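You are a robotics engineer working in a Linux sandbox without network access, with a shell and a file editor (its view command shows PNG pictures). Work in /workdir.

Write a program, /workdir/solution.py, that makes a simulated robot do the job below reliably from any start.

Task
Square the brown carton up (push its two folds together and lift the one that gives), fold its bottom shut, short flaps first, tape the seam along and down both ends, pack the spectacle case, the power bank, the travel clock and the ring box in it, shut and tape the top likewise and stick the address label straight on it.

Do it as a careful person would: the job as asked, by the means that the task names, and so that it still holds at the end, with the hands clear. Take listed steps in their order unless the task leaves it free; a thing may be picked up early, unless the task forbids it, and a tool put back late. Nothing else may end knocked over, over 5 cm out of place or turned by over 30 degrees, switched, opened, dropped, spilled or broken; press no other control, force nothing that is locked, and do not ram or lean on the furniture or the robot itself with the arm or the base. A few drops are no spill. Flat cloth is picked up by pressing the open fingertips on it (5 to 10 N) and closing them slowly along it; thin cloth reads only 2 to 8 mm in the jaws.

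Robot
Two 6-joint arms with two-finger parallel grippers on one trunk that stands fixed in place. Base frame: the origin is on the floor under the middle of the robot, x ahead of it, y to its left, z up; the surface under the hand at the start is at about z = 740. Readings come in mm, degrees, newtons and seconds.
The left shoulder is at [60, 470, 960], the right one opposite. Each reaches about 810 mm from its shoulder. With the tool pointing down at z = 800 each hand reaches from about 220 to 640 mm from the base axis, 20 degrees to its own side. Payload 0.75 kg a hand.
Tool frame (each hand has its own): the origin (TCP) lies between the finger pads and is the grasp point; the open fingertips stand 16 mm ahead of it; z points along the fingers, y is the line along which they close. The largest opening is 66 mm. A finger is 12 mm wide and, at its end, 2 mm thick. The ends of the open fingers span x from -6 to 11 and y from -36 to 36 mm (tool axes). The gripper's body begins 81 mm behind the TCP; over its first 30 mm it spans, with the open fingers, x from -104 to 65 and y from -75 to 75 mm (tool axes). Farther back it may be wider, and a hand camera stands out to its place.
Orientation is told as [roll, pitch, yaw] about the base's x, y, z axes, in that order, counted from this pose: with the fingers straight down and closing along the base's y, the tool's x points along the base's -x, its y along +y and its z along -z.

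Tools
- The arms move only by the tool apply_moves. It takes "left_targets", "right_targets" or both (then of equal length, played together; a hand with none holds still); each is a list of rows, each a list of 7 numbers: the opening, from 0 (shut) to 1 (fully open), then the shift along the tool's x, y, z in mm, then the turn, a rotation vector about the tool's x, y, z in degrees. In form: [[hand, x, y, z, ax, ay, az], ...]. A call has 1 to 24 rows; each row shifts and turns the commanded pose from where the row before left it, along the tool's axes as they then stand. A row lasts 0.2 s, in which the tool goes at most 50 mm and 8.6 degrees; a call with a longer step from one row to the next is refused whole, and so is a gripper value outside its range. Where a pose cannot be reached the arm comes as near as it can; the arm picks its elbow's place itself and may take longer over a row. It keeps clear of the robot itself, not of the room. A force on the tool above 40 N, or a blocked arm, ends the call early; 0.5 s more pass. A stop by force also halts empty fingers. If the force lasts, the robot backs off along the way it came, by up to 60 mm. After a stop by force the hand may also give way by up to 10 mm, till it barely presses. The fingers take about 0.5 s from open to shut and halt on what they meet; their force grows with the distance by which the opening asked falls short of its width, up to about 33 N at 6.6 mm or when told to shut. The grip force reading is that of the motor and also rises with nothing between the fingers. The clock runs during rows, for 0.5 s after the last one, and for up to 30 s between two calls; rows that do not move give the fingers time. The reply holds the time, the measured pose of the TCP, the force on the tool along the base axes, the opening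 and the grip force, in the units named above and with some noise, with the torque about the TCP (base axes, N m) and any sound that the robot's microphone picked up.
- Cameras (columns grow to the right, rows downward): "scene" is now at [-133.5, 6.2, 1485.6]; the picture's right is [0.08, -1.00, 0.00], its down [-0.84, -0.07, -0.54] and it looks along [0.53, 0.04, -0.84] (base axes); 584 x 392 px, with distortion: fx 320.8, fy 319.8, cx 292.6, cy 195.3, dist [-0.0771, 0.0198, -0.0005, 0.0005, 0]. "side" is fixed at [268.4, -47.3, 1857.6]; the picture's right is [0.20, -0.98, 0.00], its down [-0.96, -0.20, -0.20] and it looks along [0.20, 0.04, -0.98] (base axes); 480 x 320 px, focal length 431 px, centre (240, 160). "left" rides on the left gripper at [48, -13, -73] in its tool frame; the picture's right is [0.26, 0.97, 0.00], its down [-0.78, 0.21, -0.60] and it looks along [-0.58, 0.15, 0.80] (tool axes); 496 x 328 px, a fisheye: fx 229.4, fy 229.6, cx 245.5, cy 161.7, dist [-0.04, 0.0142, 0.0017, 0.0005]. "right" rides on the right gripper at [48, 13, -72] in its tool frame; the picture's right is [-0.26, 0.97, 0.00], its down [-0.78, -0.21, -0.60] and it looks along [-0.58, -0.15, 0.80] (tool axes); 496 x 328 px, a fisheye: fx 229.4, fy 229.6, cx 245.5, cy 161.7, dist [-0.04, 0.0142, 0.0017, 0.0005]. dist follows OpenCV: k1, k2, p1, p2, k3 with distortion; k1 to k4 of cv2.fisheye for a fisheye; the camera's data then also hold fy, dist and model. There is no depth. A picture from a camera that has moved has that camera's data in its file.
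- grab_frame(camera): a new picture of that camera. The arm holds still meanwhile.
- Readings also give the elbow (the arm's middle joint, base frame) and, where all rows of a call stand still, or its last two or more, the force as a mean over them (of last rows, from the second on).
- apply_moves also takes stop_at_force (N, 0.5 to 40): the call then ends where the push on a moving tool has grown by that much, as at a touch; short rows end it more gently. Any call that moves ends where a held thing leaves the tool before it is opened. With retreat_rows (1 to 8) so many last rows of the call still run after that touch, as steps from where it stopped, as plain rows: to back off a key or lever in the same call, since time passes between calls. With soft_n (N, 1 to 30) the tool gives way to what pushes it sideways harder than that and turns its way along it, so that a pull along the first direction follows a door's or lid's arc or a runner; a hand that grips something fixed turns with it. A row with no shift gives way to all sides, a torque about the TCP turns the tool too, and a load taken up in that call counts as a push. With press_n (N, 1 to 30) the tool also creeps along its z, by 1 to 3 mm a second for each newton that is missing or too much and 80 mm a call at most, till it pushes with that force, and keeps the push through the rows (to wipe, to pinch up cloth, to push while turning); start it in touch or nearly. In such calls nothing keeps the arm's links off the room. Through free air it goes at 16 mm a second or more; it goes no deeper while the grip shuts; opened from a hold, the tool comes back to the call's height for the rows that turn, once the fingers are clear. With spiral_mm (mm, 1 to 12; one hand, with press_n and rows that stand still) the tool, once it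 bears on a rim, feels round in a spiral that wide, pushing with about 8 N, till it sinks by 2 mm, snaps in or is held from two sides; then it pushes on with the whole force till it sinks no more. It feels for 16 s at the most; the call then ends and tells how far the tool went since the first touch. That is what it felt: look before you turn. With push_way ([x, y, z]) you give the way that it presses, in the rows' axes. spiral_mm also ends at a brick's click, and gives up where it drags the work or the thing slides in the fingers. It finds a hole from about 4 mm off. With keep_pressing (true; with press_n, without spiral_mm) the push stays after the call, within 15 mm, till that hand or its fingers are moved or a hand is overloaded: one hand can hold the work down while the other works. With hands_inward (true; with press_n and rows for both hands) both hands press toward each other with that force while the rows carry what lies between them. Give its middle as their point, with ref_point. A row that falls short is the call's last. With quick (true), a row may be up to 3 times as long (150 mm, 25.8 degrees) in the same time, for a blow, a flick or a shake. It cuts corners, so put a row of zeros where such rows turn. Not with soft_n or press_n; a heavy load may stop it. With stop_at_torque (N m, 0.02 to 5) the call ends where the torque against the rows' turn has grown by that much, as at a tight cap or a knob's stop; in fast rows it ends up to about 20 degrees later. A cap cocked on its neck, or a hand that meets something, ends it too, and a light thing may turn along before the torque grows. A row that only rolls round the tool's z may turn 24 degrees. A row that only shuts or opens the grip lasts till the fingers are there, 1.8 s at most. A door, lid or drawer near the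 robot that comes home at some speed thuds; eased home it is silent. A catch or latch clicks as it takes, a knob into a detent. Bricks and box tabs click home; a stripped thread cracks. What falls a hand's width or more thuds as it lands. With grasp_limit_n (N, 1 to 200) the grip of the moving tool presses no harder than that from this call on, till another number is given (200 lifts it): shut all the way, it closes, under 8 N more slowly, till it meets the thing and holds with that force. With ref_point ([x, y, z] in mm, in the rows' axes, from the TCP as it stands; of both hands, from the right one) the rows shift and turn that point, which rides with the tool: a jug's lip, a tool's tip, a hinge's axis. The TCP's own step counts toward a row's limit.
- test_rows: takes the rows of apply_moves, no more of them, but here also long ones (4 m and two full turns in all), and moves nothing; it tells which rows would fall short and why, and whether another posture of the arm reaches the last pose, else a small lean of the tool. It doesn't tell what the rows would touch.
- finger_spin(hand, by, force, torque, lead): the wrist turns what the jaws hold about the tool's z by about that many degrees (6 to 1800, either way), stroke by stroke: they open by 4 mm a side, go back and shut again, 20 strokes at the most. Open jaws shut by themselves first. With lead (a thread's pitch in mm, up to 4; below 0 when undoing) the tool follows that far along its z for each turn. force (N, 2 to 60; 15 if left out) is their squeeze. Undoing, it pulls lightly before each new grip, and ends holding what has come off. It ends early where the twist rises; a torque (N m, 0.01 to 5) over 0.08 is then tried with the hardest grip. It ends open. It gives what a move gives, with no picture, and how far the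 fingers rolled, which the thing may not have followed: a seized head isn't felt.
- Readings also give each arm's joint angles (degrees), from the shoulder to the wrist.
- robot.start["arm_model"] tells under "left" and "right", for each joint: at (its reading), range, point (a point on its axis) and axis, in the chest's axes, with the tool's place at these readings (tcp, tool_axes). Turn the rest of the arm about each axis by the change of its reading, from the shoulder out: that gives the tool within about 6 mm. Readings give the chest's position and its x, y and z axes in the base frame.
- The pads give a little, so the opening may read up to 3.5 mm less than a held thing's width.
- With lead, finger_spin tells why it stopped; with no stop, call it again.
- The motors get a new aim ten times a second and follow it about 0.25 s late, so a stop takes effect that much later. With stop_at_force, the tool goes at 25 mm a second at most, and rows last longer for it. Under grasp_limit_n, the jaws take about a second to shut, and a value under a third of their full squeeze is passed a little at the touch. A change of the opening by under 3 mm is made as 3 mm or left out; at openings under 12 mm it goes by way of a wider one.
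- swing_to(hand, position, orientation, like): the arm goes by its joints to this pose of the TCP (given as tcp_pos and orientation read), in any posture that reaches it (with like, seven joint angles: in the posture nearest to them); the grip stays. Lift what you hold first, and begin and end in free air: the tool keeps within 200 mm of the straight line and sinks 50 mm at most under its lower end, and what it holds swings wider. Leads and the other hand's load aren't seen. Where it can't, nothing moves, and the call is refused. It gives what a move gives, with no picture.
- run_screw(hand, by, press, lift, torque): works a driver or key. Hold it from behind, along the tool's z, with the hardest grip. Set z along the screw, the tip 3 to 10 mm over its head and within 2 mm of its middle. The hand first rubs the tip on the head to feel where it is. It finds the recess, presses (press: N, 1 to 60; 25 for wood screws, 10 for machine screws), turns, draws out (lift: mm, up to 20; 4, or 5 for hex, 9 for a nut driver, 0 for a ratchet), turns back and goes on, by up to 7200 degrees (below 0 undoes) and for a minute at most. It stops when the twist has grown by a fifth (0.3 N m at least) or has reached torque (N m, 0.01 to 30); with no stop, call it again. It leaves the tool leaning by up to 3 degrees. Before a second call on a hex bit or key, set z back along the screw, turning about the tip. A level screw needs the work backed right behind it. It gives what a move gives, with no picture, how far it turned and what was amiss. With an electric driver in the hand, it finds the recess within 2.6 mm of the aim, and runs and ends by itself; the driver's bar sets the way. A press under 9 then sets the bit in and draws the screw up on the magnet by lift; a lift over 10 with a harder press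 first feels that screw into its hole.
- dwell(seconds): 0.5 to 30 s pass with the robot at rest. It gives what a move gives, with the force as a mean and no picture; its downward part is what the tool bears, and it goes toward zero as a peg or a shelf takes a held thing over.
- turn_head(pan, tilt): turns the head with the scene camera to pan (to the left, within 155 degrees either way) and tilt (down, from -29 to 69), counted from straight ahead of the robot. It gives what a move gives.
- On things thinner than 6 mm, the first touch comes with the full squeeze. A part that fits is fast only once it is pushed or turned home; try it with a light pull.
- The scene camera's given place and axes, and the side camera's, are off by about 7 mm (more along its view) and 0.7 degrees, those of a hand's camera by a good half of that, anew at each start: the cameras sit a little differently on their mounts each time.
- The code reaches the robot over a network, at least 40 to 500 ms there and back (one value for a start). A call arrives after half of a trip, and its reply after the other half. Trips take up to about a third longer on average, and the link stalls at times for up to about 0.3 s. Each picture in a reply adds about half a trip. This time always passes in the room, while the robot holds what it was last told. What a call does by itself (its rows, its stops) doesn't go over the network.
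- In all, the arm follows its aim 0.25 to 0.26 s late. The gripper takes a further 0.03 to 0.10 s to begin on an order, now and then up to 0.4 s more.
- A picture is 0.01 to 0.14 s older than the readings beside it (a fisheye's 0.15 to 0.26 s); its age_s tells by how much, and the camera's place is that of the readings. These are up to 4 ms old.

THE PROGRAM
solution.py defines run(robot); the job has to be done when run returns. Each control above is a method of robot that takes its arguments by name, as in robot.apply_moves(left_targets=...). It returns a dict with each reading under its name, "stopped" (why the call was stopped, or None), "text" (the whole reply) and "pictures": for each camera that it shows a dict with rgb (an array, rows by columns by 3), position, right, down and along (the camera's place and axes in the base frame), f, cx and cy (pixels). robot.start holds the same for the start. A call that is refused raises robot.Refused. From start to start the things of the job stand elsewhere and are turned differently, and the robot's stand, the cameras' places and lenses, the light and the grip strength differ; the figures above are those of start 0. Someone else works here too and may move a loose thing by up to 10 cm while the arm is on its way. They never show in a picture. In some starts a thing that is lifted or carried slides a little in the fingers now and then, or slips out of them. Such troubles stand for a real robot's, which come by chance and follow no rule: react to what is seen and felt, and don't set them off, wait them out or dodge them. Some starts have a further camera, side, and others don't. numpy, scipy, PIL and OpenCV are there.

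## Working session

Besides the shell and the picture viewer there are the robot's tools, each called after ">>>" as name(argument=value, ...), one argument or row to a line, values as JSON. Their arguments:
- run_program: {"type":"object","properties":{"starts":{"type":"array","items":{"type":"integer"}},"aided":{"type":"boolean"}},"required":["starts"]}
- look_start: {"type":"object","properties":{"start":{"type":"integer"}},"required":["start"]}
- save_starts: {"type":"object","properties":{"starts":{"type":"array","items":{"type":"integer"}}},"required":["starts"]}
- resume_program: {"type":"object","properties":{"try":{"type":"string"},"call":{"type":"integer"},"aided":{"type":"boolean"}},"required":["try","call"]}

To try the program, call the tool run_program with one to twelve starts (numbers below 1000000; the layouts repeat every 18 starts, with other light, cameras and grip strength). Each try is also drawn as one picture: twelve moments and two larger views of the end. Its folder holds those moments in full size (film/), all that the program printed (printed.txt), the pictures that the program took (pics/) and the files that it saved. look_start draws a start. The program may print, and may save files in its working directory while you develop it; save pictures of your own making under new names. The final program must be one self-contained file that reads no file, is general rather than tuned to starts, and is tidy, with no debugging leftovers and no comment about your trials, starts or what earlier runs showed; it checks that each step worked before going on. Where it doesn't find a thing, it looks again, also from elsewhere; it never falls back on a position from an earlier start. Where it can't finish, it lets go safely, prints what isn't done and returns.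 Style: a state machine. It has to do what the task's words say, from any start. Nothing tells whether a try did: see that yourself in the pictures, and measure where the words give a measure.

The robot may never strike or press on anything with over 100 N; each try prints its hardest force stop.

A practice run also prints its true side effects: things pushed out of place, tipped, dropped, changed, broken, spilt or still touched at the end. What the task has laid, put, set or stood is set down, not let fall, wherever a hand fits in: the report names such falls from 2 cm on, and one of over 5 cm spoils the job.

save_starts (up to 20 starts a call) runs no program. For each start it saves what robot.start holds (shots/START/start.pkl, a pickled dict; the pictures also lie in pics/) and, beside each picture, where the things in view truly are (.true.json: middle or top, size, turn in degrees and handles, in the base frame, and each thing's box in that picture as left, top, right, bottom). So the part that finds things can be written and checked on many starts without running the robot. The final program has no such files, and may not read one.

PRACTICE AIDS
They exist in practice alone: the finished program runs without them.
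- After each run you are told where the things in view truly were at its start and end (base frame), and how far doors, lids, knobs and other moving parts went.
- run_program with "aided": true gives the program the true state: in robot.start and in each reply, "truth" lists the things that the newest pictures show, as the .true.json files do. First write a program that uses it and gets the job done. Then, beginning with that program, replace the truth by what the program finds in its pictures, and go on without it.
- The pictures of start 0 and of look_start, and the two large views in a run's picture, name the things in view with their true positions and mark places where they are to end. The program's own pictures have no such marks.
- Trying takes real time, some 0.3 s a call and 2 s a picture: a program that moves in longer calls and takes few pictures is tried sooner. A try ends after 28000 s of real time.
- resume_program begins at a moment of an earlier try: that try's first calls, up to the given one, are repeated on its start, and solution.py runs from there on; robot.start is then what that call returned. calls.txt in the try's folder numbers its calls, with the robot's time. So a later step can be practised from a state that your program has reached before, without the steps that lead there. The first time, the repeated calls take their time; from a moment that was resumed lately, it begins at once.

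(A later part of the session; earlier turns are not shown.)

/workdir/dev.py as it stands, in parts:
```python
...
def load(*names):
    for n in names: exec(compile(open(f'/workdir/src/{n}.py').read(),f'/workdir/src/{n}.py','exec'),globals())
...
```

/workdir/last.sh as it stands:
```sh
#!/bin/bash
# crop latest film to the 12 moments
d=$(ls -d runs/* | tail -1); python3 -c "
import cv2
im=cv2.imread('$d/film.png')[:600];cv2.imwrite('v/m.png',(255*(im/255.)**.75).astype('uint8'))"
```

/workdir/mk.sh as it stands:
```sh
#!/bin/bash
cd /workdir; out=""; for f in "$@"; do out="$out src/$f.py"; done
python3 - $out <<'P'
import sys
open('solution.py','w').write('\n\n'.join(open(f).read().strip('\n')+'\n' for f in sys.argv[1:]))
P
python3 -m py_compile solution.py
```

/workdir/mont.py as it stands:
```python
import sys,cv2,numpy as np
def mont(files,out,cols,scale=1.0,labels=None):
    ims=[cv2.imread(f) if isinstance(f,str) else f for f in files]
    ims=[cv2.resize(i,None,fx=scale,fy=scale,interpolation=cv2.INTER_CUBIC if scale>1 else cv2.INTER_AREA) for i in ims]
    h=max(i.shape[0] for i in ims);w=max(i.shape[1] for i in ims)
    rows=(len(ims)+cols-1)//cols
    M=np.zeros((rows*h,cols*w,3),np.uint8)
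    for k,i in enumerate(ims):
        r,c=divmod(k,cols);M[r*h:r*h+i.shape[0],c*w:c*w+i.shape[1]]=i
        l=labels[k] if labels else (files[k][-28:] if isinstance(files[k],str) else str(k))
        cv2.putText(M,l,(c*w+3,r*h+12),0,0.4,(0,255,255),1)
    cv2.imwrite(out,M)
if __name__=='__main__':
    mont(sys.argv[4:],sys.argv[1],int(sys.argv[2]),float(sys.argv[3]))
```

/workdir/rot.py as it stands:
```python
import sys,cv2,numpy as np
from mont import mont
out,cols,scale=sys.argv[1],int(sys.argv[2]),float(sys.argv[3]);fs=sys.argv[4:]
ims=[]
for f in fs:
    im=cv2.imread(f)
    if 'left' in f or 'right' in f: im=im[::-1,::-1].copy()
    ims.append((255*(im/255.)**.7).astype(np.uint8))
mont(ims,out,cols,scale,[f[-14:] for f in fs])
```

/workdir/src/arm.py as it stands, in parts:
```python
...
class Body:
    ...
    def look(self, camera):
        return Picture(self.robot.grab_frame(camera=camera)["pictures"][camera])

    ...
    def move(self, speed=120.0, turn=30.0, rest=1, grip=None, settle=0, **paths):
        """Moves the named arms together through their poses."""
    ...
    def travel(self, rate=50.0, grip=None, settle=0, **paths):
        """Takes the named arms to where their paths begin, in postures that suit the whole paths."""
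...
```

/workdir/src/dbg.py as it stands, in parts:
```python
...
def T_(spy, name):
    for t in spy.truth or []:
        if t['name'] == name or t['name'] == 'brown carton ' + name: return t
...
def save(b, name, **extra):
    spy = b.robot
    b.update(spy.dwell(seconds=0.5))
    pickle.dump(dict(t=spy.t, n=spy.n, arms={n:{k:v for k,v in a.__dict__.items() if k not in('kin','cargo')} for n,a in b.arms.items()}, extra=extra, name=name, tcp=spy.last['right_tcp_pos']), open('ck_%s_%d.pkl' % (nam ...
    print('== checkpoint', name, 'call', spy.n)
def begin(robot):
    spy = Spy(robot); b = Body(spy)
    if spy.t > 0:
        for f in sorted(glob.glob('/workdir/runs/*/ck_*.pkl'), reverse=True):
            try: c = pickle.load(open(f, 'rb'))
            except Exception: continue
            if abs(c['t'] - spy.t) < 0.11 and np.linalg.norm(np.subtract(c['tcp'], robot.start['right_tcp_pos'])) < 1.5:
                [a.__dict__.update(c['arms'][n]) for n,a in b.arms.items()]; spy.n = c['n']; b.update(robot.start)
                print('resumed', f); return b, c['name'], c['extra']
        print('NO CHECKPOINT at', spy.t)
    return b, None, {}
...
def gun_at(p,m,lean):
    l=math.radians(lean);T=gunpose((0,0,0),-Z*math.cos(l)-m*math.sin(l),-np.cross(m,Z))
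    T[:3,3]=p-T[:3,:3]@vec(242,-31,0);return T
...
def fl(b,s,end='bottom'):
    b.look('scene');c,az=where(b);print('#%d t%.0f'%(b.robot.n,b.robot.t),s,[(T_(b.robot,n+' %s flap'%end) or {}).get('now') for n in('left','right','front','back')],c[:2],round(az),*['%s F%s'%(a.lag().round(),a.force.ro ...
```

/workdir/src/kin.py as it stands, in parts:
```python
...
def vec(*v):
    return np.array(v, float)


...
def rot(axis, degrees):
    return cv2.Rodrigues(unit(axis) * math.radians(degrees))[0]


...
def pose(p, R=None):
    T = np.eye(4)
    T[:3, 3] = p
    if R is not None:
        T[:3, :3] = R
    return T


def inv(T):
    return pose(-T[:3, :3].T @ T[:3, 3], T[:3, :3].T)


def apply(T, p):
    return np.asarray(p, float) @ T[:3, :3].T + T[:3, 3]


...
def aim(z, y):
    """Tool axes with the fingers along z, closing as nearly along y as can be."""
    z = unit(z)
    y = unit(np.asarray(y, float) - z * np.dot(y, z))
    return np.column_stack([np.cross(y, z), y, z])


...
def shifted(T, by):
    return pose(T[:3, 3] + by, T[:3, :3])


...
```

>>> resume_program(
  try="041_start10",
  call=152,
  aided=true,
)

```text
start 10: the program ran to its end; ended at 479 s after 62 calls; force stops 0; side effects: parcel back bottom is still touched; parcel front bottom is still touched; parcel gun is still touched; picture: runs/043_start10/film.png
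truly, at the start (base frame, mm): brown carton middle [445.0, 45.0, 742.0], turned -90.0 degrees; spectacle case middle [487.0, 369.0, 757.0], turned -67.0 degrees; brown carton inside top [400.0, 45.0, 828.0], turned -90.0 degrees; power bank middle [599.0, 281.0, 751.0], turned -61.0 degrees; travel clock middle [296.0, 381.0, 753.0], turned -83.0 degrees; ring box middle [384.0, 406.0, 757.0], turned -53.0 degrees; address label middle [605.0, -410.0, 815.0], turned -90.0 degrees; brown carton front bottom flap middle [351.0, 45.0, 742.0], turned to 0.0 degrees (shut 90.0, open 0.0); brown carton back bottom flap middle [351.0, -125.0, 752.0], turned to 0.0 degrees (shut 90.0, open 0.0); brown carton left bottom flap middle [355.0, 80.0, 749.0], turned to 0.0 degrees (shut 90.0, open 0.0); brown carton left wall middle [445.0, 80.0, 749.0], turned to 2.0 degrees (shut 90.0, open 0.0); brown carton back wall middle [445.0, -125.0, 752.0], turned to 178.0 degrees (shut 90.0, open 0.0); brown carton front top flap middle [539.0, 45.0, 742.0], turned to 0.0 degrees (shut 90.0, open 0.0); brown carton left top flap middle [535.0, 80.0, 749.0], turned to 0.0 degrees (shut 90.0, open 0.0); brown carton back top flap middle [539.0, -125.0, 752.0], turned to 0.0 degrees (shut 90.0, open 0.0); red tape gun middle [411.0, -396.0, 769.0], turned 45.0 degrees
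truly, at the end (base frame, mm): brown carton middle [344.0, -135.0, 876.0], turned -47.0 degrees; spectacle case middle [487.0, 369.0, 757.0], turned -67.0 degrees; brown carton inside top [407.0, -75.0, 921.0], turned -47.0 degrees; power bank middle [599.0, 281.0, 751.0], turned -61.0 degrees; travel clock middle [296.0, 381.0, 753.0], turned -83.0 degrees; ring box middle [384.0, 406.0, 757.0], turned -53.0 degrees; address label middle [605.0, -410.0, 815.0], turned -90.0 degrees; brown carton left bottom flap middle [354.0, -21.0, 921.0], turned to 92.6 degrees (shut 90.0, open 0.0); red tape gun middle [417.0, -402.0, 971.0], turned 43.0 degrees; brown carton left wall middle [326.0, 11.0, 876.0], turned to 87.7 degrees (shut 90.0, open 0.0); brown carton back bottom flap middle [443.0, -50.0, 927.0], turned to 90.3 degrees (shut 90.0, open 0.0); brown carton front bottom flap middle [375.0, -105.0, 928.0], turned to 89.4 degrees (shut 90.0, open 0.0); brown carton back wall middle [474.0, -20.0, 876.0], turned to 92.3 degrees (shut 90.0, open 0.0); brown carton right bottom flap middle [464.0, -134.0, 923.0], turned to 90.0 degrees (shut 90.0, open 0.0); brown carton left top flap middle [326.0, 11.0, 786.0], turned to -0.0 degrees (shut 90.0, open 0.0); brown carton front top flap middle [345.0, -134.0, 783.0], turned to 2.1 degrees (shut 90.0, open 0.0)
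truly, parts that move: brown carton front bottom flap turns from 90 (shut) to 0 (open) degrees: 0 at the start, -1.2 to 90.3 on the way, 89.4 at the end; brown carton back bottom flap turns from 90 (shut) to 0 (open) degrees: 0 at the start, -1.2 to 90.3 on the way, 90.3 at the end; brown carton left bottom flap turns from 90 (shut) to 0 (open) degrees: 0 at the start, 0 to 160.4 on the way, 92.6 at the end; brown carton left wall turns from 90 (shut) to 0 (open) degrees: 2 at the start, 2 to 88.1 on the way, 87.7 at the end; brown carton back wall turns from 90 (shut) to 0 (open) degrees: 178 at the start, 91.9 to 178 on the way, 92.3 at the end; brown carton front top flap turns from 90 (shut) to 0 (open) degrees: 0 at the start, -0.1 to 2.2 on the way, 2.1 at the end; brown carton left top flap turns from 90 (shut) to 0 (open) degrees: 0 at the start, 0 to 0 on the way, -0 at the end; brown carton back top flap turns from 90 (shut) to 0 (open) degrees: 0 at the start, 0 to 3.8 on the way, 0.6 at the end
resumed /workdir/runs/041_start10/ck_deep_152.pkl
TIGHT left [-4, 278, 3]
#164 t402 ready [92.7, 89.9, -1.2, -1.2] [399.5 -88.5] 139 [0. 1. 1.] F[ 3. -2. -3.] [ 0. -1. -0.] F[-5. -7. -3.]
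#166 t404 at 10 [92.6, 89.9, 1.9, 1.3] [402. -80.] 136 [-6. -3.  2.] F[ 1.  1. -5.] [ 0. -0.  1.] F[-8. -8. -4.]
#168 t406 at 30 [92.6, 89.9, 14.7, 15.1] [407.  -76.5] 134 [-14.  -9.  -3.] F[8. 2. 6.] [2. 0. 1.] F[-11. -12.   0.]
#170 t408 at 50 [92.6, 89.8, 31.2, 36.1] [410.5 -73. ] 134 [-14. -10.  -6.] F[5. 5. 7.] [ 1. -0. -2.] F[-12. -12.   3.]
#172 t410 at 70 [92.6, 89.8, 54.8, 59.4] [410.5 -73.5] 133 [-10.  -6.  -8.] F[4. 4. 8.] [-2. -1. -6.] F[ -8. -10.   7.]
#174 t412 at 90 [92.6, 89.8, 83.6, 80.6] [409.5 -75. ] 133 [ -6.  -3. -10.] F[3. 0. 9.] [-3. -2. -8.] F[ 2.  0. 12.]
#176 t413 pressed [92.6, 90.0, 90.3, 90.3] [410.5 -73.5] 133 [ -2.   1. -10.] F[ 3. -2. 10.] [ -5.  -4. -13.] F[ 2.  1. 14.]
#178 t424 10s [92.6, 90.0, 90.3, 90.3] [410.5 -73.5] 133 [ -2.   1. -10.] F[ 3. -2. 10.] [ -5.  -4. -13.] F[ 2.  1. 14.]
#180 t427 back [92.6, 89.9, 53.2, 53.2] [408.  -75.5] 134 [-1. -1.  3.] F[-1. -1. -6.] [ 0. -2.  0.] F[ 8. 10. -1.]
#182 t429 up [92.6, 89.9, 53.2, 53.2] [408.  -75.5] 134 [-1. -1.  0.] F[-1.  0. -7.] [ 0.  1. -1.] F[8. 8. 0.]
== checkpoint long call 183
#195 t455 hold 50 [92.6, 89.9, 57.3, 53.2] [408.  -75.5] 134 [0. 0. 1.] F[  9. -17.   4.] [1. 1. 1.] F[ 5. -3. -5.]
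#197 t457 hold 30 [92.6, 89.9, 70.7, 65.7] [406. -74.] 133 [ 1.  0. -0.] F[  5. -10.   8.] [1. 1. 1.] F[ 5. -3. -5.]
#199 t458 hold 15 [92.6, 89.9, 80.4, 78.4] [406. -74.] 133 [ 1.  1. -4.] F[ 5. -8. 10.] [1. 1. 1.] F[ 5. -3. -5.]
#201 t460 hold 2 [92.6, 89.9, 87.4, 87.8] [406. -74.] 133 [ 1.  1. -9.] F[ 2. -5. 13.] [1. 1. 1.] F[ 4. -2. -5.]
#203 t461 hold -6 [92.6, 90.0, 89.3, 90.3] [406. -74.] 133 [  1.   1. -15.] F[ 1. -5. 18.] [1. 1. 1.] F[ 4. -2. -4.]
#205 t463 hold -12 [92.6, 90.0, 89.3, 90.3] [407. -75.] 133 [  0.   2. -21.] F[ 1. -3. 22.] [1. 1. 1.] F[ 4. -2. -4.]
#210 shut ([412.0, -397.0, 769.0], 46.0, 0, [[359.0, -476.0, 769.0]]) lag [-0. -0.  0.] F [ 5. -1. -5.] w 21.8 
#213 200 ([417.0, -402.0, 970.0], 43.0, 1, [[360.0, -478.0, 972.0]]) lag [-1.  5.  0.] F [  2.   2. -13.] w 21.7 
== checkpoint gun call 214
```

```bash
cd /workdir
cat > src/e19.py <<'E'
def run(robot):
    b,ck,ex=begin(robot);L,R=b.left,b.right
    g=math.radians(45);grip=pose((45,0,0),aim((math.sin(g),0,-math.cos(g)),(0,-1,0)))
    B=pose((407,-75,926.5),rot(Z,133))
    b.obstacles['carton']=(shifted(B,-93*Z),vec(124,89,95))
    P=lambda x,z,lean=0:B@gun_at(vec(x,0,z),X,lean)@grip
    R.cargo=apply(inv(grip),[(255,-31,0),(242,-44,30),(242,-44,-30),(127,82,25),(127,82,-25),(127,-28,25),(127,-28,-25),(-64,0,0)])
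    def st(s):
        fl(b,s);g=T_(b.robot,'red tape gun');print('      gun',g and (apply(inv(B),g['centre']).round(),g['yaw'],g['tilt']),[t['name'] for t in b.robot.truth if 'carton' not in t['name']])
    b.travel(right=[P(-170,-50),P(-130,-50),P(-130,14),P(-10,10)],rate=30,settle=2);st('ready')
    save(b,'start',B=B)
    for x,z in((-150,-50),(-140,-50),(-130,-50),(-122,-50),(-122,-30),(-124,-10),(-124,4),(-118,10),(-100,8),(-70,8),(-40,8)):
        b.move(right=P(x,z),speed=30,rest=2);st('%d %d'%(x,z))
        if z>0:b.look('left')
    save(b,'mid',B=B)
E
./mk.sh kin cam arm dbg e19
```

```text
(no output)
```

>>> resume_program(
  try="043_start10",
  call=214,
  aided=true,
)

```text
start 10: the program ran to its end; ended at 520 s after 35 calls; force stops 0; side effects: parcel back bottom is still touched; parcel front bottom is still touched; picture: runs/044_start10/film.png
truly, at the start (base frame, mm): brown carton middle [445.0, 45.0, 742.0], turned -90.0 degrees; spectacle case middle [487.0, 369.0, 757.0], turned -67.0 degrees; brown carton inside top [400.0, 45.0, 828.0], turned -90.0 degrees; power bank middle [599.0, 281.0, 751.0], turned -61.0 degrees; travel clock middle [296.0, 381.0, 753.0], turned -83.0 degrees; ring box middle [384.0, 406.0, 757.0], turned -53.0 degrees; address label middle [605.0, -410.0, 815.0], turned -90.0 degrees; brown carton front bottom flap middle [351.0, 45.0, 742.0], turned to 0.0 degrees (shut 90.0, open 0.0); brown carton back bottom flap middle [351.0, -125.0, 752.0], turned to 0.0 degrees (shut 90.0, open 0.0); brown carton left bottom flap middle [355.0, 80.0, 749.0], turned to 0.0 degrees (shut 90.0, open 0.0); brown carton left wall middle [445.0, 80.0, 749.0], turned to 2.0 degrees (shut 90.0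, open 0.0); brown carton back wall middle [445.0, -125.0, 752.0], turned to 178.0 degrees (shut 90.0, open 0.0); brown carton front top flap middle [539.0, 45.0, 742.0], turned to 0.0 degrees (shut 90.0, open 0.0); brown carton left top flap middle [535.0, 80.0, 749.0], turned to 0.0 degrees (shut 90.0, open 0.0); brown carton back top flap middle [539.0, -125.0, 752.0], turned to 0.0 degrees (shut 90.0, open 0.0); red tape gun middle [411.0, -396.0, 769.0], turned 45.0 degrees
truly, at the end (base frame, mm): brown carton middle [342.0, -131.0, 876.0], turned -48.0 degrees; spectacle case middle [487.0, 369.0, 757.0], turned -67.0 degrees; brown carton inside top [406.0, -72.0, 921.0], turned -48.0 degrees; power bank middle [599.0, 281.0, 751.0], turned -61.0 degrees; travel clock middle [296.0, 381.0, 753.0], turned -83.0 degrees; ring box middle [384.0, 406.0, 757.0], turned -53.0 degrees; address label middle [605.0, -410.0, 815.0], turned -90.0 degrees; brown carton left bottom flap middle [354.0, -17.0, 921.0], turned to 92.6 degrees (shut 90.0, open 0.0); brown carton left wall middle [327.0, 16.0, 876.0], turned to 87.7 degrees (shut 90.0, open 0.0); brown carton front bottom flap middle [374.0, -101.0, 927.0], turned to 89.6 degrees (shut 90.0, open 0.0); brown carton back bottom flap middle [443.0, -48.0, 927.0], turned to 90.3 degrees (shut 90.0, open 0.0); brown carton back wall middle [475.0, -18.0, 876.0], turned to 92.3 degrees (shut 90.0, open 0.0); brown carton right bottom flap middle [463.0, -132.0, 923.0], turned to 90.0 degrees (shut 90.0, open 0.0); brown carton left top flap middle [327.0, 16.0, 786.0], turned to -0.0 degrees (shut 90.0, open 0.0); brown carton front top flap middle [343.0, -130.0, 783.0], turned to 1.6 degrees (shut 90.0, open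 0.0); brown carton right wall middle [491.0, -164.0, 876.0], turned to 87.7 degrees (shut 90.0, open 0.0)
truly, parts that move: brown carton front bottom flap turns from 90 (shut) to 0 (open) degrees: 0 at the start, -1.2 to 90.3 on the way, 89.6 at the end; brown carton back bottom flap turns from 90 (shut) to 0 (open) degrees: 0 at the start, -1.2 to 90.3 on the way, 90.3 at the end; brown carton left bottom flap turns from 90 (shut) to 0 (open) degrees: 0 at the start, 0 to 92.7 on the way, 92.6 at the end; brown carton left wall turns from 90 (shut) to 0 (open) degrees: 2 at the start, 2 to 88 on the way, 87.7 at the end; brown carton back wall turns from 90 (shut) to 0 (open) degrees: 178 at the start, 92 to 178 on the way, 92.3 at the end; brown carton front top flap turns from 90 (shut) to 0 (open) degrees: 0 at the start, -0.3 to 2.3 on the way, 1.6 at the end; brown carton left top flap turns from 90 (shut) to 0 (open) degrees: 0 at the start, 0 to 0 on the way, -0 at the end; brown carton back top flap turns from 90 (shut) to 0 (open) degrees: 0 at the start, 0 to 3.8 on the way, 0.8 at the end
 0.  0.] F[-3.  4. 17.] [-1.  1. -0.] F[1. 2. 5.]
      gun None ['spectacle case', 'power bank', 'travel clock', 'ring box', 'address label']
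== checkpoint start call 7
#9 t497 -150 -50 [92.6, 90.0, 89.6, 90.3] [406. -72.] 132 [-0.  0.  0.] F[-3.  3. 17.] [-0. -0.  4.] F[15.  6.  4.]
      gun None ['spectacle case', 'power bank', 'travel clock', 'ring box', 'address label']
#11 t499 -140 -50 [92.6, 90.0, 89.6, 90.3] [408.5 -74. ] 133 [-0.  0.  0.] F[-3.  3. 17.] [-1. -0.  4.] F[15.  6.  4.]
      gun None ['spectacle case', 'power bank', 'travel clock', 'ring box', 'address label']
#13 t501 -130 -50 [92.6, 90.0, 89.6, 90.3] [408.5 -74. ] 133 [-0.  0.  0.] F[-3.  3. 17.] [ 0. -0.  4.] F[15.  6.  4.]
      gun None ['spectacle case', 'power bank', 'travel clock', 'ring box', 'address label']
#15 t502 -122 -50 [92.6, 90.0, 89.6, 90.3] [408.5 -74. ] 133 [-0.  0.  0.] F[-3.  3. 17.] [-0.  1.  5.] F[14.  6.  4.]
      gun None ['spectacle case', 'power bank', 'travel clock', 'ring box', 'address label']
#17 t504 -122 -30 [92.6, 90.0, 89.6, 90.3] [406. -72.] 132 [-0.  0.  0.] F[-3.  3. 17.] [ 1. -0.  5.] F[ 0. -1. -8.]
      gun None ['spectacle case', 'power bank', 'travel clock', 'ring box', 'address label']
#19 t506 -124 -10 [92.6, 90.0, 89.6, 90.3] [406. -72.] 132 [-0.  0.  0.] F[-2.  3. 17.] [ 1. -1.  4.] F[-2. -1. -7.]
      gun None ['spectacle case', 'power bank', 'travel clock', 'ring box', 'address label']
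#21 t508 -124 4 [92.6, 90.0, 89.6, 90.3] [406. -72.] 132 [-0.  0.  0.] F[-3.  3. 17.] [ 0. -1.  1.] F[-7. -3. -8.]
      gun None ['spectacle case', 'power bank', 'travel clock', 'ring box', 'address label']
#24 t510 -118 10 [92.6, 90.0, 89.6, 90.3] [406. -72.] 132 [-0.  0.  0.] F[-2.  4. 17.] [ 1. -2.  2.] F[-2. -2. -8.]
      gun None ['spectacle case', 'power bank', 'travel clock', 'ring box', 'address label']
#27 t513 -100 8 [92.6, 90.0, 89.6, 90.3] [406. -72.] 132 [-0.  0.  0.] F[-2.  3. 17.] [ 1. -3.  5.] F[14.  8.  6.]
      gun None ['spectacle case', 'power bank', 'travel clock', 'ring box', 'address label']
#30 t516 -70 8 [92.6, 90.0, 89.6, 90.3] [406. -72.] 132 [-0.  0.  0.] F[-3.  3. 17.] [ 1. -3.  6.] F[13.  9.  7.]
      gun None ['spectacle case', 'power bank', 'travel clock', 'ring box', 'address label']
#33 t518 -40 8 [92.6, 90.0, 89.6, 90.3] [406. -72.] 132 [-0.  0.  0.] F[-2.  3. 17.] [ 1. -3.  6.] F[13.  9.  7.]
      gun None ['spectacle case', 'power bank', 'travel clock', 'ring box', 'address label']
== checkpoint mid call 35
```

```bash
cd /workdir; head -8 runs/044*/printed.txt; ./last.sh
```

```text
NO CHECKPOINT at 479.4
   !! 1 heard: thud
#6 t494 ready [92.6, 90.0, 89.6, 90.3] [406. -72.] 132 [-0.  0.  0.] F[-3.  4. 17.] [-1.  1. -0.] F[1. 2. 5.]
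      gun None ['spectacle case', 'power bank', 'travel clock', 'ring box', 'address label']
== checkpoint start call 7
#9 t497 -150 -50 [92.6, 90.0, 89.6, 90.3] [406. -72.] 132 [-0.  0.  0.] F[-3.  3. 17.] [-0. -0.  4.] F[15.  6.  4.]
      gun None ['spectacle case', 'power bank', 'travel clock', 'ring box', 'address label']
#11 t499 -140 -50 [92.6, 90.0, 89.6, 90.3] [408.5 -74. ] 133 [-0.  0.  0.] F[-3.  3. 17.] [-1. -0.  4.] F[15.  6.  4.]
```

View /workdir/v/m.png

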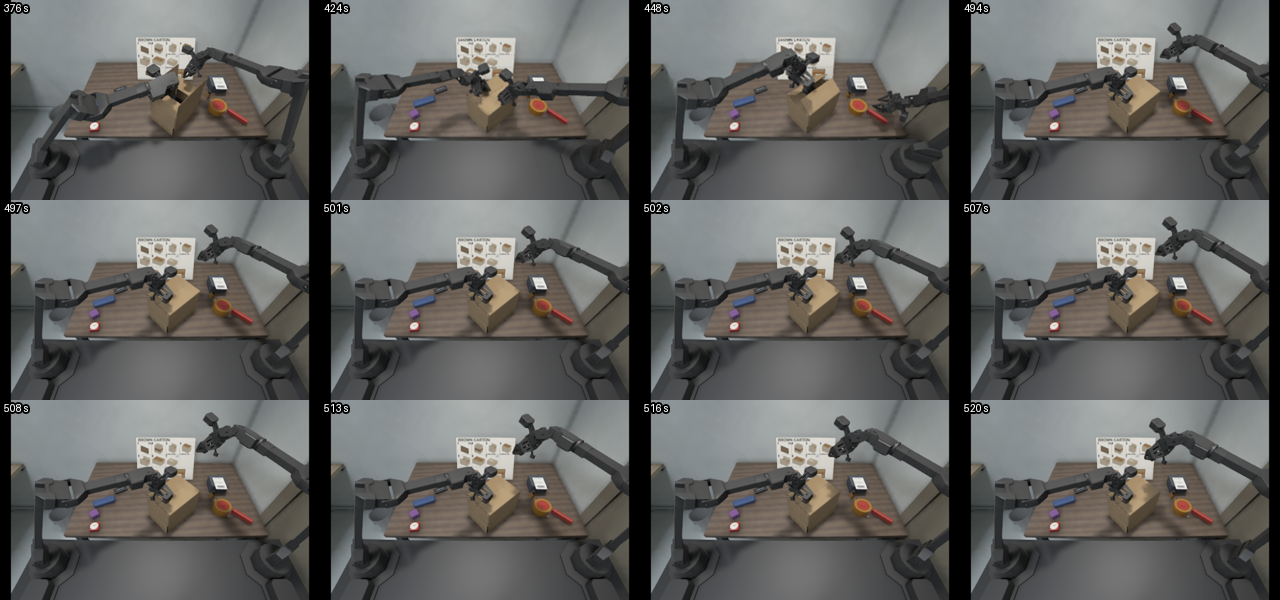

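```bash
cd /workdir; python3 -c "
import pickle,glob
for f in glob.glob('runs/043*/ck*'):
    c=pickle.load(open(f,'rb'));print(f,c['t'],c['tcp'])"; tail -2 runs/043*/calls.txt; sed -n 212,216p runs/044*/calls.txt
```

```text
runs/043_start10/ck_long_183.pkl 430.3 [309.0, -161.3, 1025.3]
runs/043_start10/ck_gun_214.pkl 479.2 [390.5, -447.7, 969.2]
213 478.0 s grab_frame
214 479.2 s dwell
212 478.0 s apply_moves
213 478.2 s grab_frame
214 479.4 s dwell
215 484.9 s apply_moves
216 489.0 s apply_moves
```

```bash
cd /workdir; sed -i "s/abs(c\['t'\] - spy.t) < 0.11 and/abs(c['t'] - spy.t) < 1.3 and/" src/dbg.py; sed -i "s/    b,ck,ex=begin(robot);L,R=b.left,b.right/    b,ck,ex=begin(robot);L,R=b.left,b.right;assert ck/" src/e19.py; ./mk.sh kin cam arm dbg e19
```

```text
(no output)
```

>>> resume_program(
  try="043_start10",
  call=214,
  aided=true,
)

```text
start 10: the program ran to its end; ended at 519 s after 35 calls; force stops 0; side effects: parcel back bottom is still touched; parcel front bottom is still touched; parcel gun is still touched; picture: runs/045_start10/film.png
truly, at the start (base frame, mm): brown carton middle [445.0, 45.0, 742.0], turned -90.0 degrees; spectacle case middle [487.0, 369.0, 757.0], turned -67.0 degrees; brown carton inside top [400.0, 45.0, 828.0], turned -90.0 degrees; power bank middle [599.0, 281.0, 751.0], turned -61.0 degrees; travel clock middle [296.0, 381.0, 753.0], turned -83.0 degrees; ring box middle [384.0, 406.0, 757.0], turned -53.0 degrees; address label middle [605.0, -410.0, 815.0], turned -90.0 degrees; brown carton front bottom flap middle [351.0, 45.0, 742.0], turned to 0.0 degrees (shut 90.0, open 0.0); brown carton back bottom flap middle [351.0, -125.0, 752.0], turned to 0.0 degrees (shut 90.0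, open 0.0); brown carton left bottom flap middle [355.0, 80.0, 749.0], turned to 0.0 degrees (shut 90.0, open 0.0); brown carton left wall middle [445.0, 80.0, 749.0], turned to 2.0 degrees (shut 90.0, open 0.0); brown carton back wall middle [445.0, -125.0, 752.0], turned to 178.0 degrees (shut 90.0, open 0.0); brown carton front top flap middle [539.0, 45.0, 742.0], turned to 0.0 degrees (shut 90.0, open 0.0); brown carton left top flap middle [535.0, 80.0, 749.0], turned to 0.0 degrees (shut 90.0, open 0.0); brown carton back top flap middle [539.0, -125.0, 752.0], turned to 0.0 degrees (shut 90.0, open 0.0); red tape gun middle [411.0, -396.0, 769.0], turned 45.0 degrees
truly, at the end (base frame, mm): brown carton middle [342.0, -130.0, 876.0], turned -48.0 degrees; spectacle case middle [487.0, 369.0, 757.0], turned -67.0 degrees; brown carton inside top [406.0, -72.0, 921.0], turned -48.0 degrees; power bank middle [599.0, 281.0, 751.0], turned -61.0 degrees; travel clock middle [296.0, 381.0, 753.0], turned -83.0 degrees; ring box middle [384.0, 406.0, 757.0], turned -53.0 degrees; address label middle [605.0, -410.0, 815.0], turned -90.0 degrees; brown carton left bottom flap middle [354.0, -17.0, 921.0], turned to 92.6 degrees (shut 90.0, open 0.0); red tape gun middle [467.0, -138.0, 1083.0], turned 40.0 degrees; brown carton left wall middle [327.0, 16.0, 876.0], turned to 87.7 degrees (shut 90.0, open 0.0); brown carton front bottom flap middle [374.0, -101.0, 927.0], turned to 89.9 degrees (shut 90.0, open 0.0); brown carton back bottom flap middle [443.0, -47.0, 927.0], turned to 90.3 degrees (shut 90.0, open 0.0); brown carton back wall middle [475.0, -18.0, 876.0], turned to 92.3 degrees (shut 90.0, open 0.0); brown carton right bottom flap middle [463.0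, -131.0, 923.0], turned to 90.0 degrees (shut 90.0, open 0.0); brown carton left top flap middle [327.0, 16.0, 786.0], turned to -0.0 degrees (shut 90.0, open 0.0); brown carton front top flap middle [343.0, -130.0, 783.0], turned to 1.5 degrees (shut 90.0, open 0.0)
truly, parts that move: brown carton front bottom flap turns from 90 (shut) to 0 (open) degrees: 0 at the start, 0 to 90.1 on the way, 89.9 at the end; brown carton back bottom flap turns from 90 (shut) to 0 (open) degrees: 0 at the start, 0 to 90.3 on the way, 90.3 at the end; brown carton left bottom flap turns from 90 (shut) to 0 (open) degrees: 0 at the start, 0 to 92.6 on the way, 92.6 at the end; brown carton left wall turns from 90 (shut) to 0 (open) degrees: 2 at the start, 2 to 87.7 on the way, 87.7 at the end; brown carton back wall turns from 90 (shut) to 0 (open) degrees: 178 at the start, 92.3 to 178 on the way, 92.3 at the end; brown carton front top flap turns from 90 (shut) to 0 (open) degrees: 0 at the start, 0 to 1.6 on the way, 1.5 at the end; brown carton left top flap turns from 90 (shut) to 0 (open) degrees: 0 at the start, 0 to 0 on the way, -0 at the end; brown carton back top flap turns from 90 (shut) to 0 (open) degrees: 0 at the start, 0 to 0 on the way, 0 at the end
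el clock', 'ring box', 'address label', 'red tape gun']
#227 t500 -130 -50 [92.6, 90.0, 89.6, 90.3] [408.5 -74. ] 133 [  0.   2. -21.] F[-3.  4. 17.] [-4.  3.  3.] F[18.  4. -0.]
      gun (array([-185.,   -0.,   94.]), 20.0, 92) ['spectacle case', 'power bank', 'travel clock', 'ring box', 'address label', 'red tape gun']
#229 t502 -122 -50 [92.6, 90.0, 89.6, 90.3] [408.5 -74. ] 133 [  1.   2. -21.] F[-3.  4. 17.] [-6.  6.  2.] F[19.  4.  0.]
      gun (array([-182.,    0.,   94.]), -1.0, 92) ['spectacle case', 'power bank', 'travel clock', 'ring box', 'address label', 'red tape gun']
   !! 230 heard: rip
#231 t504 -122 -30 [92.6, 90.0, 89.6, 90.3] [406. -72.] 132 [  1.   2. -21.] F[-3.  4. 17.] [-5.  6.  6.] F[  4.  -3. -13.]
      gun (array([-180.,    0.,  112.]), -8.0, 92) ['spectacle case', 'power bank', 'travel clock', 'ring box', 'address label', 'red tape gun']
#233 t506 -124 -10 [92.6, 90.0, 89.6, 90.3] [406. -72.] 132 [  1.   2. -21.] F[-3.  3. 17.] [-6.  5.  5.] F[  0.  -3. -13.]
      gun (array([-182.,    0.,  132.]), -1.0, 92) ['spectacle case', 'power bank', 'travel clock', 'ring box', 'address label', 'red tape gun']
#235 t508 -124 4 [92.6, 90.0, 89.6, 90.3] [406. -72.] 132 [  0.   2. -21.] F[-3.  3. 17.] [-5.  5.  4.] F[ -3.  -4. -11.]
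      gun (array([-180.,    0.,  146.]), 12.0, 92) ['spectacle case', 'power bank', 'travel clock', 'ring box', 'address label', 'red tape gun']
#238 t510 -118 10 [92.6, 90.0, 89.6, 90.3] [406. -72.] 132 [  0.   2. -21.] F[-3.  4. 17.] [-4.  3.  1.] F[  2.  -1. -10.]
      gun (array([-171.,   -2.,  156.]), 18.0, 93) ['spectacle case', 'power bank', 'travel clock', 'ring box', 'address label', 'red tape gun']
#241 t512 -100 8 [92.6, 90.0, 90.1, 90.3] [406. -72.] 132 [  1.   2. -21.] F[-3.  3. 17.] [-1. -0. -2.] F[15.  8.  5.]
      gun (array([-149.,   -1.,  156.]), 33.0, 93) ['spectacle case', 'power bank', 'travel clock', 'ring box', 'address label', 'red tape gun']
#244 t515 -70 8 [92.6, 90.0, 89.9, 90.3] [406. -72.] 132 [  1.   2. -21.] F[-3.  3. 17.] [-1. -1. -3.] F[14.  8.  5.]
      gun (array([-117.,   -2.,  156.]), 41.0, 93) ['spectacle case', 'power bank', 'travel clock', 'ring box', 'address label', 'red tape gun']
#247 t518 -40 8 [92.6, 90.0, 89.9, 90.3] [406. -72.] 132 [  1.   2. -21.] F[-3.  3. 17.] [-0. -1. -2.] F[13. 10.  4.]
      gun (array([-88.,  -2., 156.]), 39.0, 93) ['spectacle case', 'power bank', 'travel clock', 'ring box', 'address label', 'red tape gun']
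== checkpoint mid call 249
```

```bash
cd /workdir; head -9 runs/045*/printed.txt | cut -c1-150; f=($(ls runs/045*/pics/*left.png)); g=($(ls runs/045*/pics/*scene.png)); python3 rot.py v/m.png 3 1.2 ${f[0]} ${f[2]} ${f[4]} ${g[3]} ${g[8]} ${g[11]}
```

```text
resumed /workdir/runs/043_start10/ck_gun_214.pkl
#220 t494 ready [92.6, 90.0, 89.6, 90.3] [406. -72.] 132 [  1.   2. -21.] F[-3.  4. 17.] [-0. -1. -1.] F[-13.  -6.  -9.]
      gun (array([-218.,   -1.,   96.]), 49.0, 93) ['spectacle case', 'power bank', 'travel clock', 'ring box', 'address label', 'red tape gun']
== checkpoint start call 221
#223 t497 -150 -50 [92.6, 90.0, 89.6, 90.3] [406. -72.] 132 [  0.   2. -21.] F[-3.  3. 17.] [-2. -2.  5.] F[17.  6. -1.]
      gun (array([-198.,   -3.,   92.]), 58.0, 92) ['spectacle case', 'power bank', 'travel clock', 'ring box', 'address label', 'red tape gun']
#225 t499 -140 -50 [92.6, 90.0, 89.6, 90.3] [408.5 -74. ] 133 [  0.   2. -21.] F[-3.  3. 17.] [-1. -2.  5.] F[17.  6. -0.]
      gun (array([-187.,   -2.,   92.]), 53.0, 92) ['spectacle case', 'power bank', 'travel clock', 'ring box', 'address label', 'red tape gun']
#227 t500 -130 -50 [92.6, 90.0, 89.6, 90.3] [408.5 -74. ] 133 [  0.   2. -21.] F[-3.  4. 17.] [-4.  3.  3.] F[18.  4. -0.]
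```

View /workdir/v/m.png

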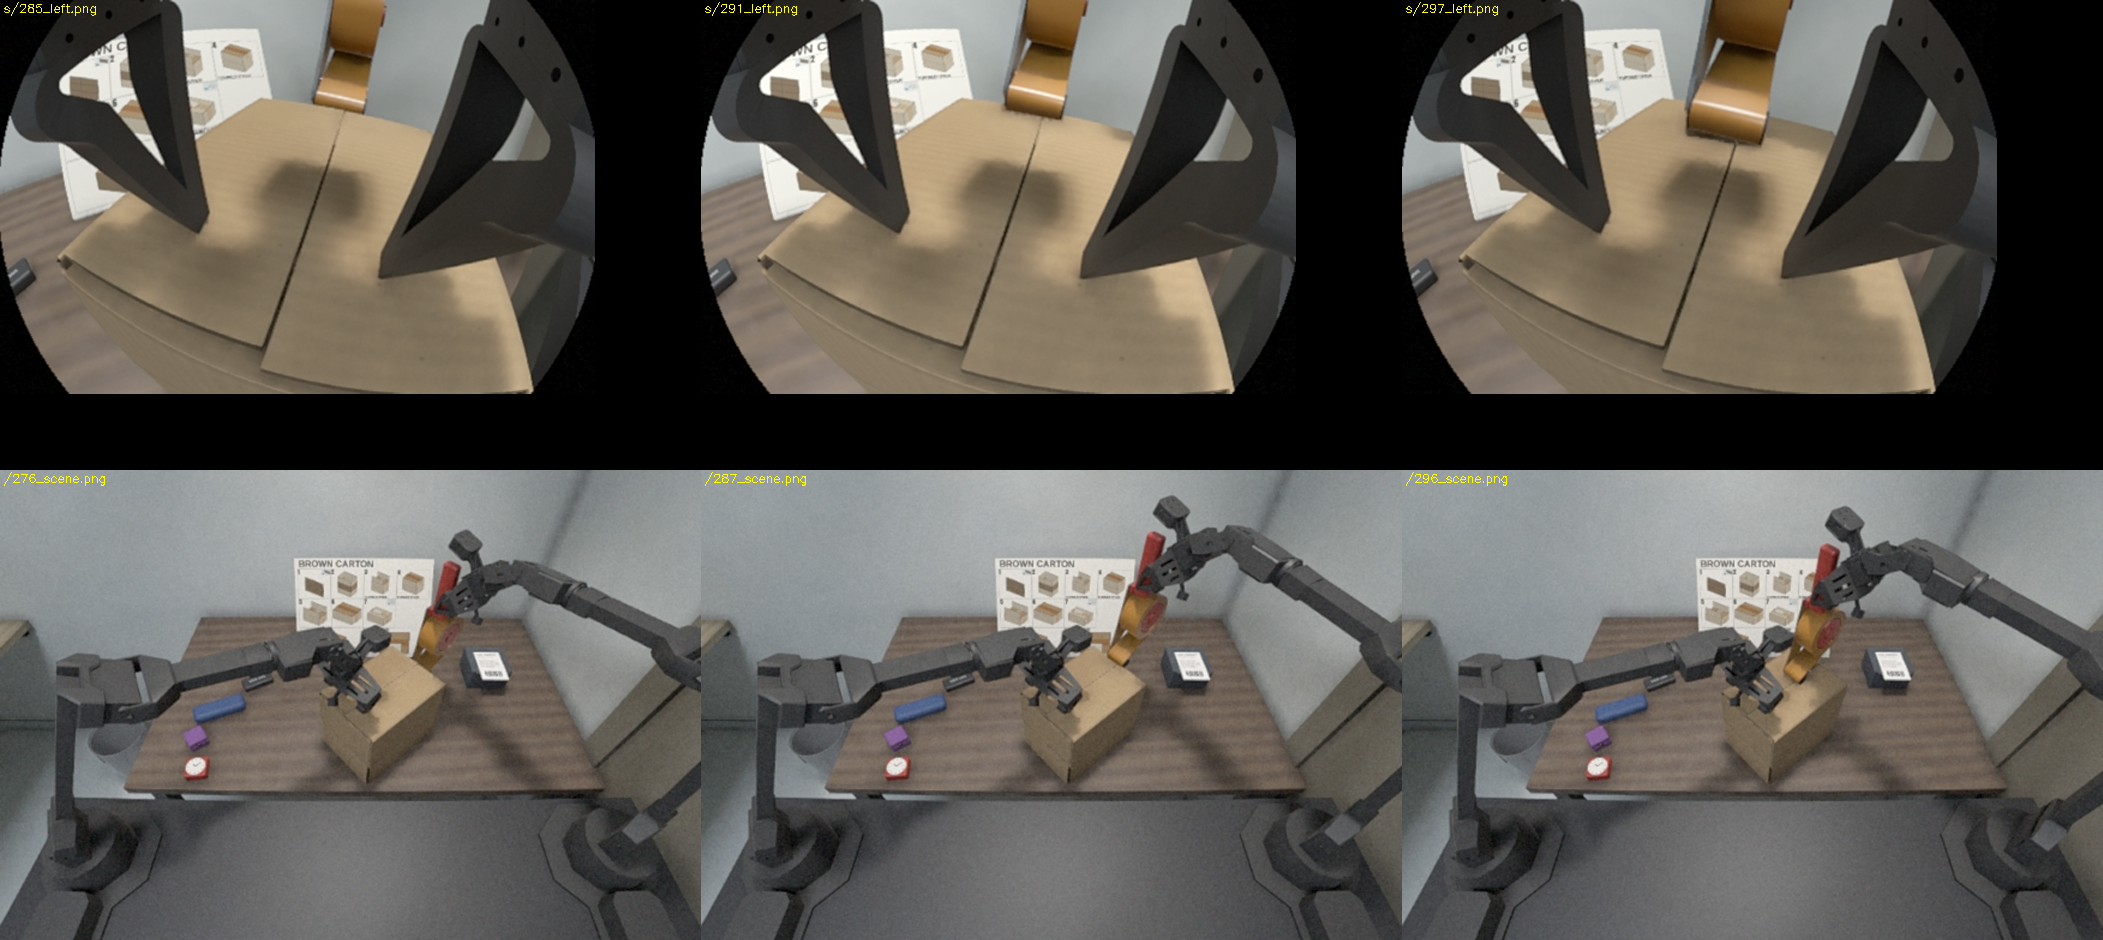

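```bash
cd /workdir; python3 -c "
import cv2
im=cv2.imread('runs/045_start10/film.png');print(im.shape);cv2.imwrite('v/m.png',(255*(im[600:]/255.)**.75).astype('uint8'))"; ls runs/045*/film
```

```text
(1000, 1280, 3)
00_478s.png
01_494s.png
02_497s.png
03_501s.png
04_502s.png
05_504s.png
06_506s.png
07_508s.png
08_510s.png
09_515s.png
10_518s.png
11_519s.png
```

View /workdir/v/m.png

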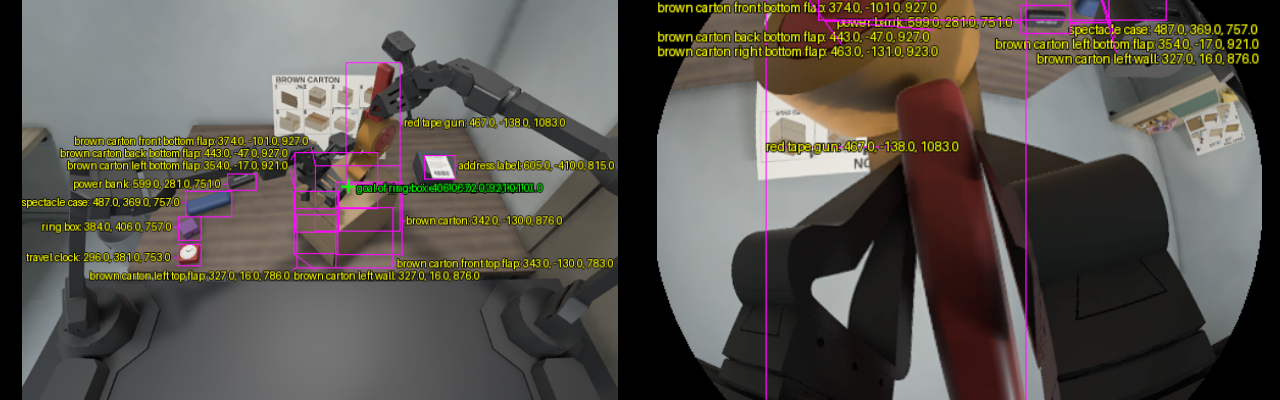

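```bash
cd /workdir; python3 -c "
import cv2,glob,numpy as np
f=sorted(glob.glob('runs/045_start10/pics/*scene.png'))
ims=[cv2.resize(cv2.imread(x)[120:260,290:420],None,fx=5,fy=5,interpolation=cv2.INTER_CUBIC) for x in (f[-2],f[-1])]
cv2.imwrite('v/m.png',(255*(np.hstack(ims)/255.)**.7).astype('uint8'))"
```

```text
(no output)
```

View /workdir/v/m.png

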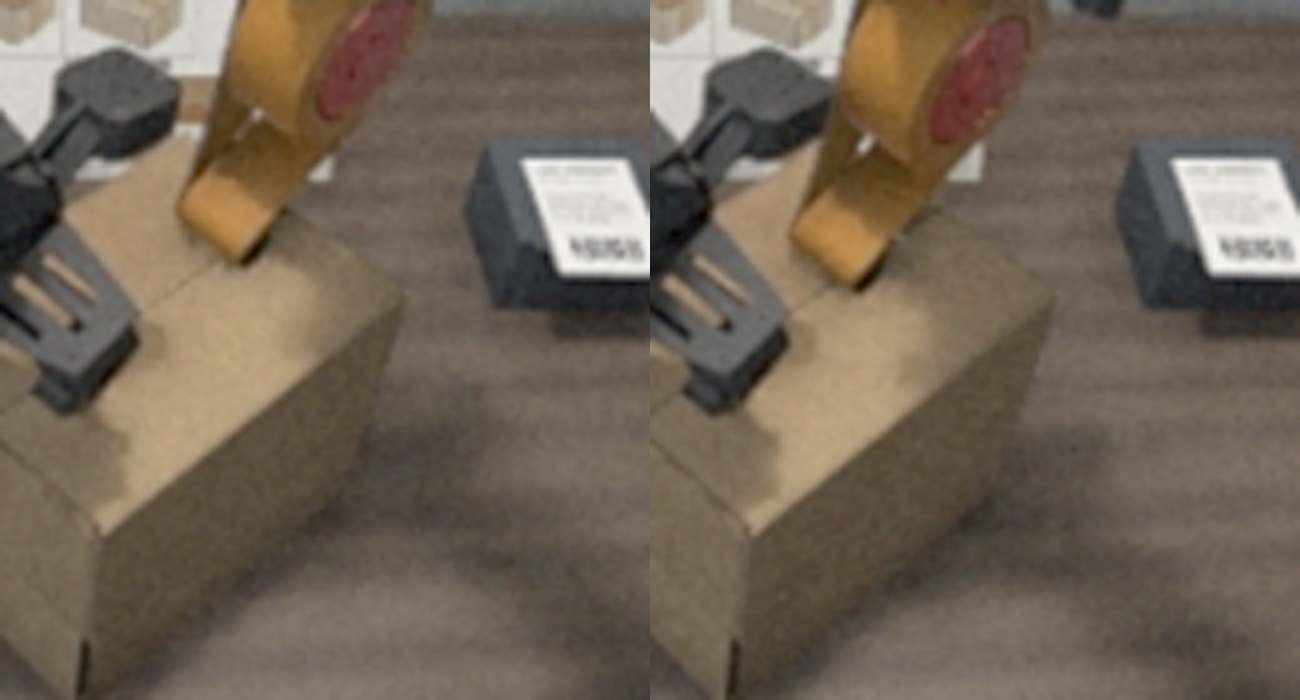

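```bash
cd /workdir; cat > src/e20.py <<'E'
def run(robot):
    b,ck,ex=begin(robot);L,R=b.left,b.right;assert ck
    g=math.radians(45);grip=pose((45,0,0),aim((math.sin(g),0,-math.cos(g)),(0,-1,0)))
    B=ex['B']
    P=lambda x,z,lean=0:B@gun_at(vec(x,0,z),X,lean)@grip
    b.move(right=P(-40,35),speed=30,rest=2);fl(b,'lift');b.look('left')
    b.move(right=P(-40,60),speed=30,rest=2);fl(b,'lift');b.look('left')
    b.move(left=shifted(L.goal,45*Z),speed=30,rest=2);fl(b,'left up');b.look('left')
    b.move(left=shifted(L.goal,30*Z),speed=30,rest=2);fl(b,'left up');b.look('left')
    b.robot.dwell(seconds=15);fl(b,'15s');b.look('left')
E
./mk.sh kin cam arm dbg e20
```

```text
(no output)
```

>>> resume_program(
  try="045_start10",
  call=249,
  aided=true,
)

```text
start 10: the program ran to its end; ended at 546 s after 15 calls; force stops 0; side effects: parcel gun is still touched; picture: runs/046_start10/film.png
truly, at the start (base frame, mm): brown carton middle [445.0, 45.0, 742.0], turned -90.0 degrees; spectacle case middle [487.0, 369.0, 757.0], turned -67.0 degrees; brown carton inside top [400.0, 45.0, 828.0], turned -90.0 degrees; power bank middle [599.0, 281.0, 751.0], turned -61.0 degrees; travel clock middle [296.0, 381.0, 753.0], turned -83.0 degrees; ring box middle [384.0, 406.0, 757.0], turned -53.0 degrees; address label middle [605.0, -410.0, 815.0], turned -90.0 degrees; brown carton front bottom flap middle [351.0, 45.0, 742.0], turned to 0.0 degrees (shut 90.0, open 0.0); brown carton back bottom flap middle [351.0, -125.0, 752.0], turned to 0.0 degrees (shut 90.0, open 0.0); brown carton left bottom flap middle [355.0, 80.0, 749.0], turned to 0.0 degrees (shut 90.0, open 0.0); brown carton left wall middle [445.0, 80.0, 749.0],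 turned to 2.0 degrees (shut 90.0, open 0.0); brown carton back wall middle [445.0, -125.0, 752.0], turned to 178.0 degrees (shut 90.0, open 0.0); brown carton front top flap middle [539.0, 45.0, 742.0], turned to 0.0 degrees (shut 90.0, open 0.0); brown carton left top flap middle [535.0, 80.0, 749.0], turned to 0.0 degrees (shut 90.0, open 0.0); brown carton back top flap middle [539.0, -125.0, 752.0], turned to 0.0 degrees (shut 90.0, open 0.0); red tape gun middle [411.0, -396.0, 769.0], turned 45.0 degrees
truly, at the end (base frame, mm): brown carton middle [341.0, -129.0, 876.0], turned -48.0 degrees; spectacle case middle [487.0, 369.0, 757.0], turned -67.0 degrees; brown carton inside top [406.0, -71.0, 921.0], turned -48.0 degrees; power bank middle [599.0, 281.0, 751.0], turned -61.0 degrees; travel clock middle [296.0, 381.0, 753.0], turned -83.0 degrees; ring box middle [384.0, 406.0, 757.0], turned -53.0 degrees; address label middle [605.0, -410.0, 815.0], turned -90.0 degrees; red tape gun middle [467.0, -137.0, 1136.0], turned 44.0 degrees; brown carton left bottom flap middle [354.0, -16.0, 921.0], turned to 92.6 degrees (shut 90.0, open 0.0); brown carton front bottom flap middle [367.0, -106.0, 953.0], turned to 53.2 degrees (shut 90.0, open 0.0); brown carton back bottom flap middle [449.0, -41.0, 953.0], turned to 53.4 degrees (shut 90.0, open 0.0); brown carton left wall middle [326.0, 17.0, 876.0], turned to 87.7 degrees (shut 90.0, open 0.0); brown carton back wall middle [474.0, -17.0, 876.0], turned to 92.3 degrees (shut 90.0, open 0.0); brown carton right bottom flap middle [462.0, -130.0, 923.0], turned to 89.9 degrees (shut 90.0, open 0.0); brown carton left top flap middle [326.0, 17.0, 787.0], turned to -0.0 degrees (shut 90.0, open 0.0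); brown carton right wall middle [490.0, -163.0, 876.0], turned to 87.7 degrees (shut 90.0, open 0.0)
truly, parts that move: brown carton front bottom flap turns from 90 (shut) to 0 (open) degrees: 0 at the start, 0 to 90.1 on the way, 53.2 at the end; brown carton back bottom flap turns from 90 (shut) to 0 (open) degrees: 0 at the start, 0 to 90.3 on the way, 53.4 at the end; brown carton left bottom flap turns from 90 (shut) to 0 (open) degrees: 0 at the start, 0 to 92.6 on the way, 92.6 at the end; brown carton left wall turns from 90 (shut) to 0 (open) degrees: 2 at the start, 2 to 87.7 on the way, 87.7 at the end; brown carton back wall turns from 90 (shut) to 0 (open) degrees: 178 at the start, 92.3 to 178 on the way, 92.3 at the end; brown carton front top flap turns from 90 (shut) to 0 (open) degrees: 0 at the start, 0 to 1.6 on the way, 1.5 at the end; brown carton left top flap turns from 90 (shut) to 0 (open) degrees: 0 at the start, 0 to 0 on the way, -0 at the end; brown carton back top flap turns from 90 (shut) to 0 (open) degrees: 0 at the start, 0 to 0 on the way, 0 at the end
resumed /workdir/runs/045_start10/ck_mid_249.pkl
   !! 250 heard: snap
#251 t521 lift [92.6, 90.0, 89.7, 90.3] [406. -72.] 132 [  1.   2. -21.] F[-3.  3. 17.] [ 2. -1. -3.] F[-11. -10. -13.]
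#254 t524 lift [92.6, 90.0, 89.7, 90.3] [406. -72.] 132 [  1.   2. -21.] F[-4.  6. 16.] [ 2. -1. -3.] F[-12.  -9. -15.]
#257 t527 left up [92.6, 89.9, 62.7, 61.0] [408. -73.] 132 [ 3.  0. -5.] F[-2.  4. -5.] [ 2. -1. -4.] F[-10.  -8. -13.]
#260 t530 left up [92.6, 89.9, 53.2, 53.4] [408. -73.] 132 [ 3. -0.  1.] F[-2.  3. -6.] [ 1. -1. -4.] F[ -8.  -7. -11.]
#263 t546 15s [92.6, 89.9, 53.2, 53.4] [408. -73.] 132 [ 3. -0.  1.] F[-2.  3. -6.] [ 1. -1. -4.] F[ -8.  -7. -11.]
```

```bash
cd /workdir; f=($(ls runs/046*/pics/*left.png)); g=($(ls runs/046*/pics/*scene.png)); python3 rot.py v/m.png 2 1.3 ${f[0]} ${f[1]} ${f[4]} ${g[4]}
```

```text
(no output)
```

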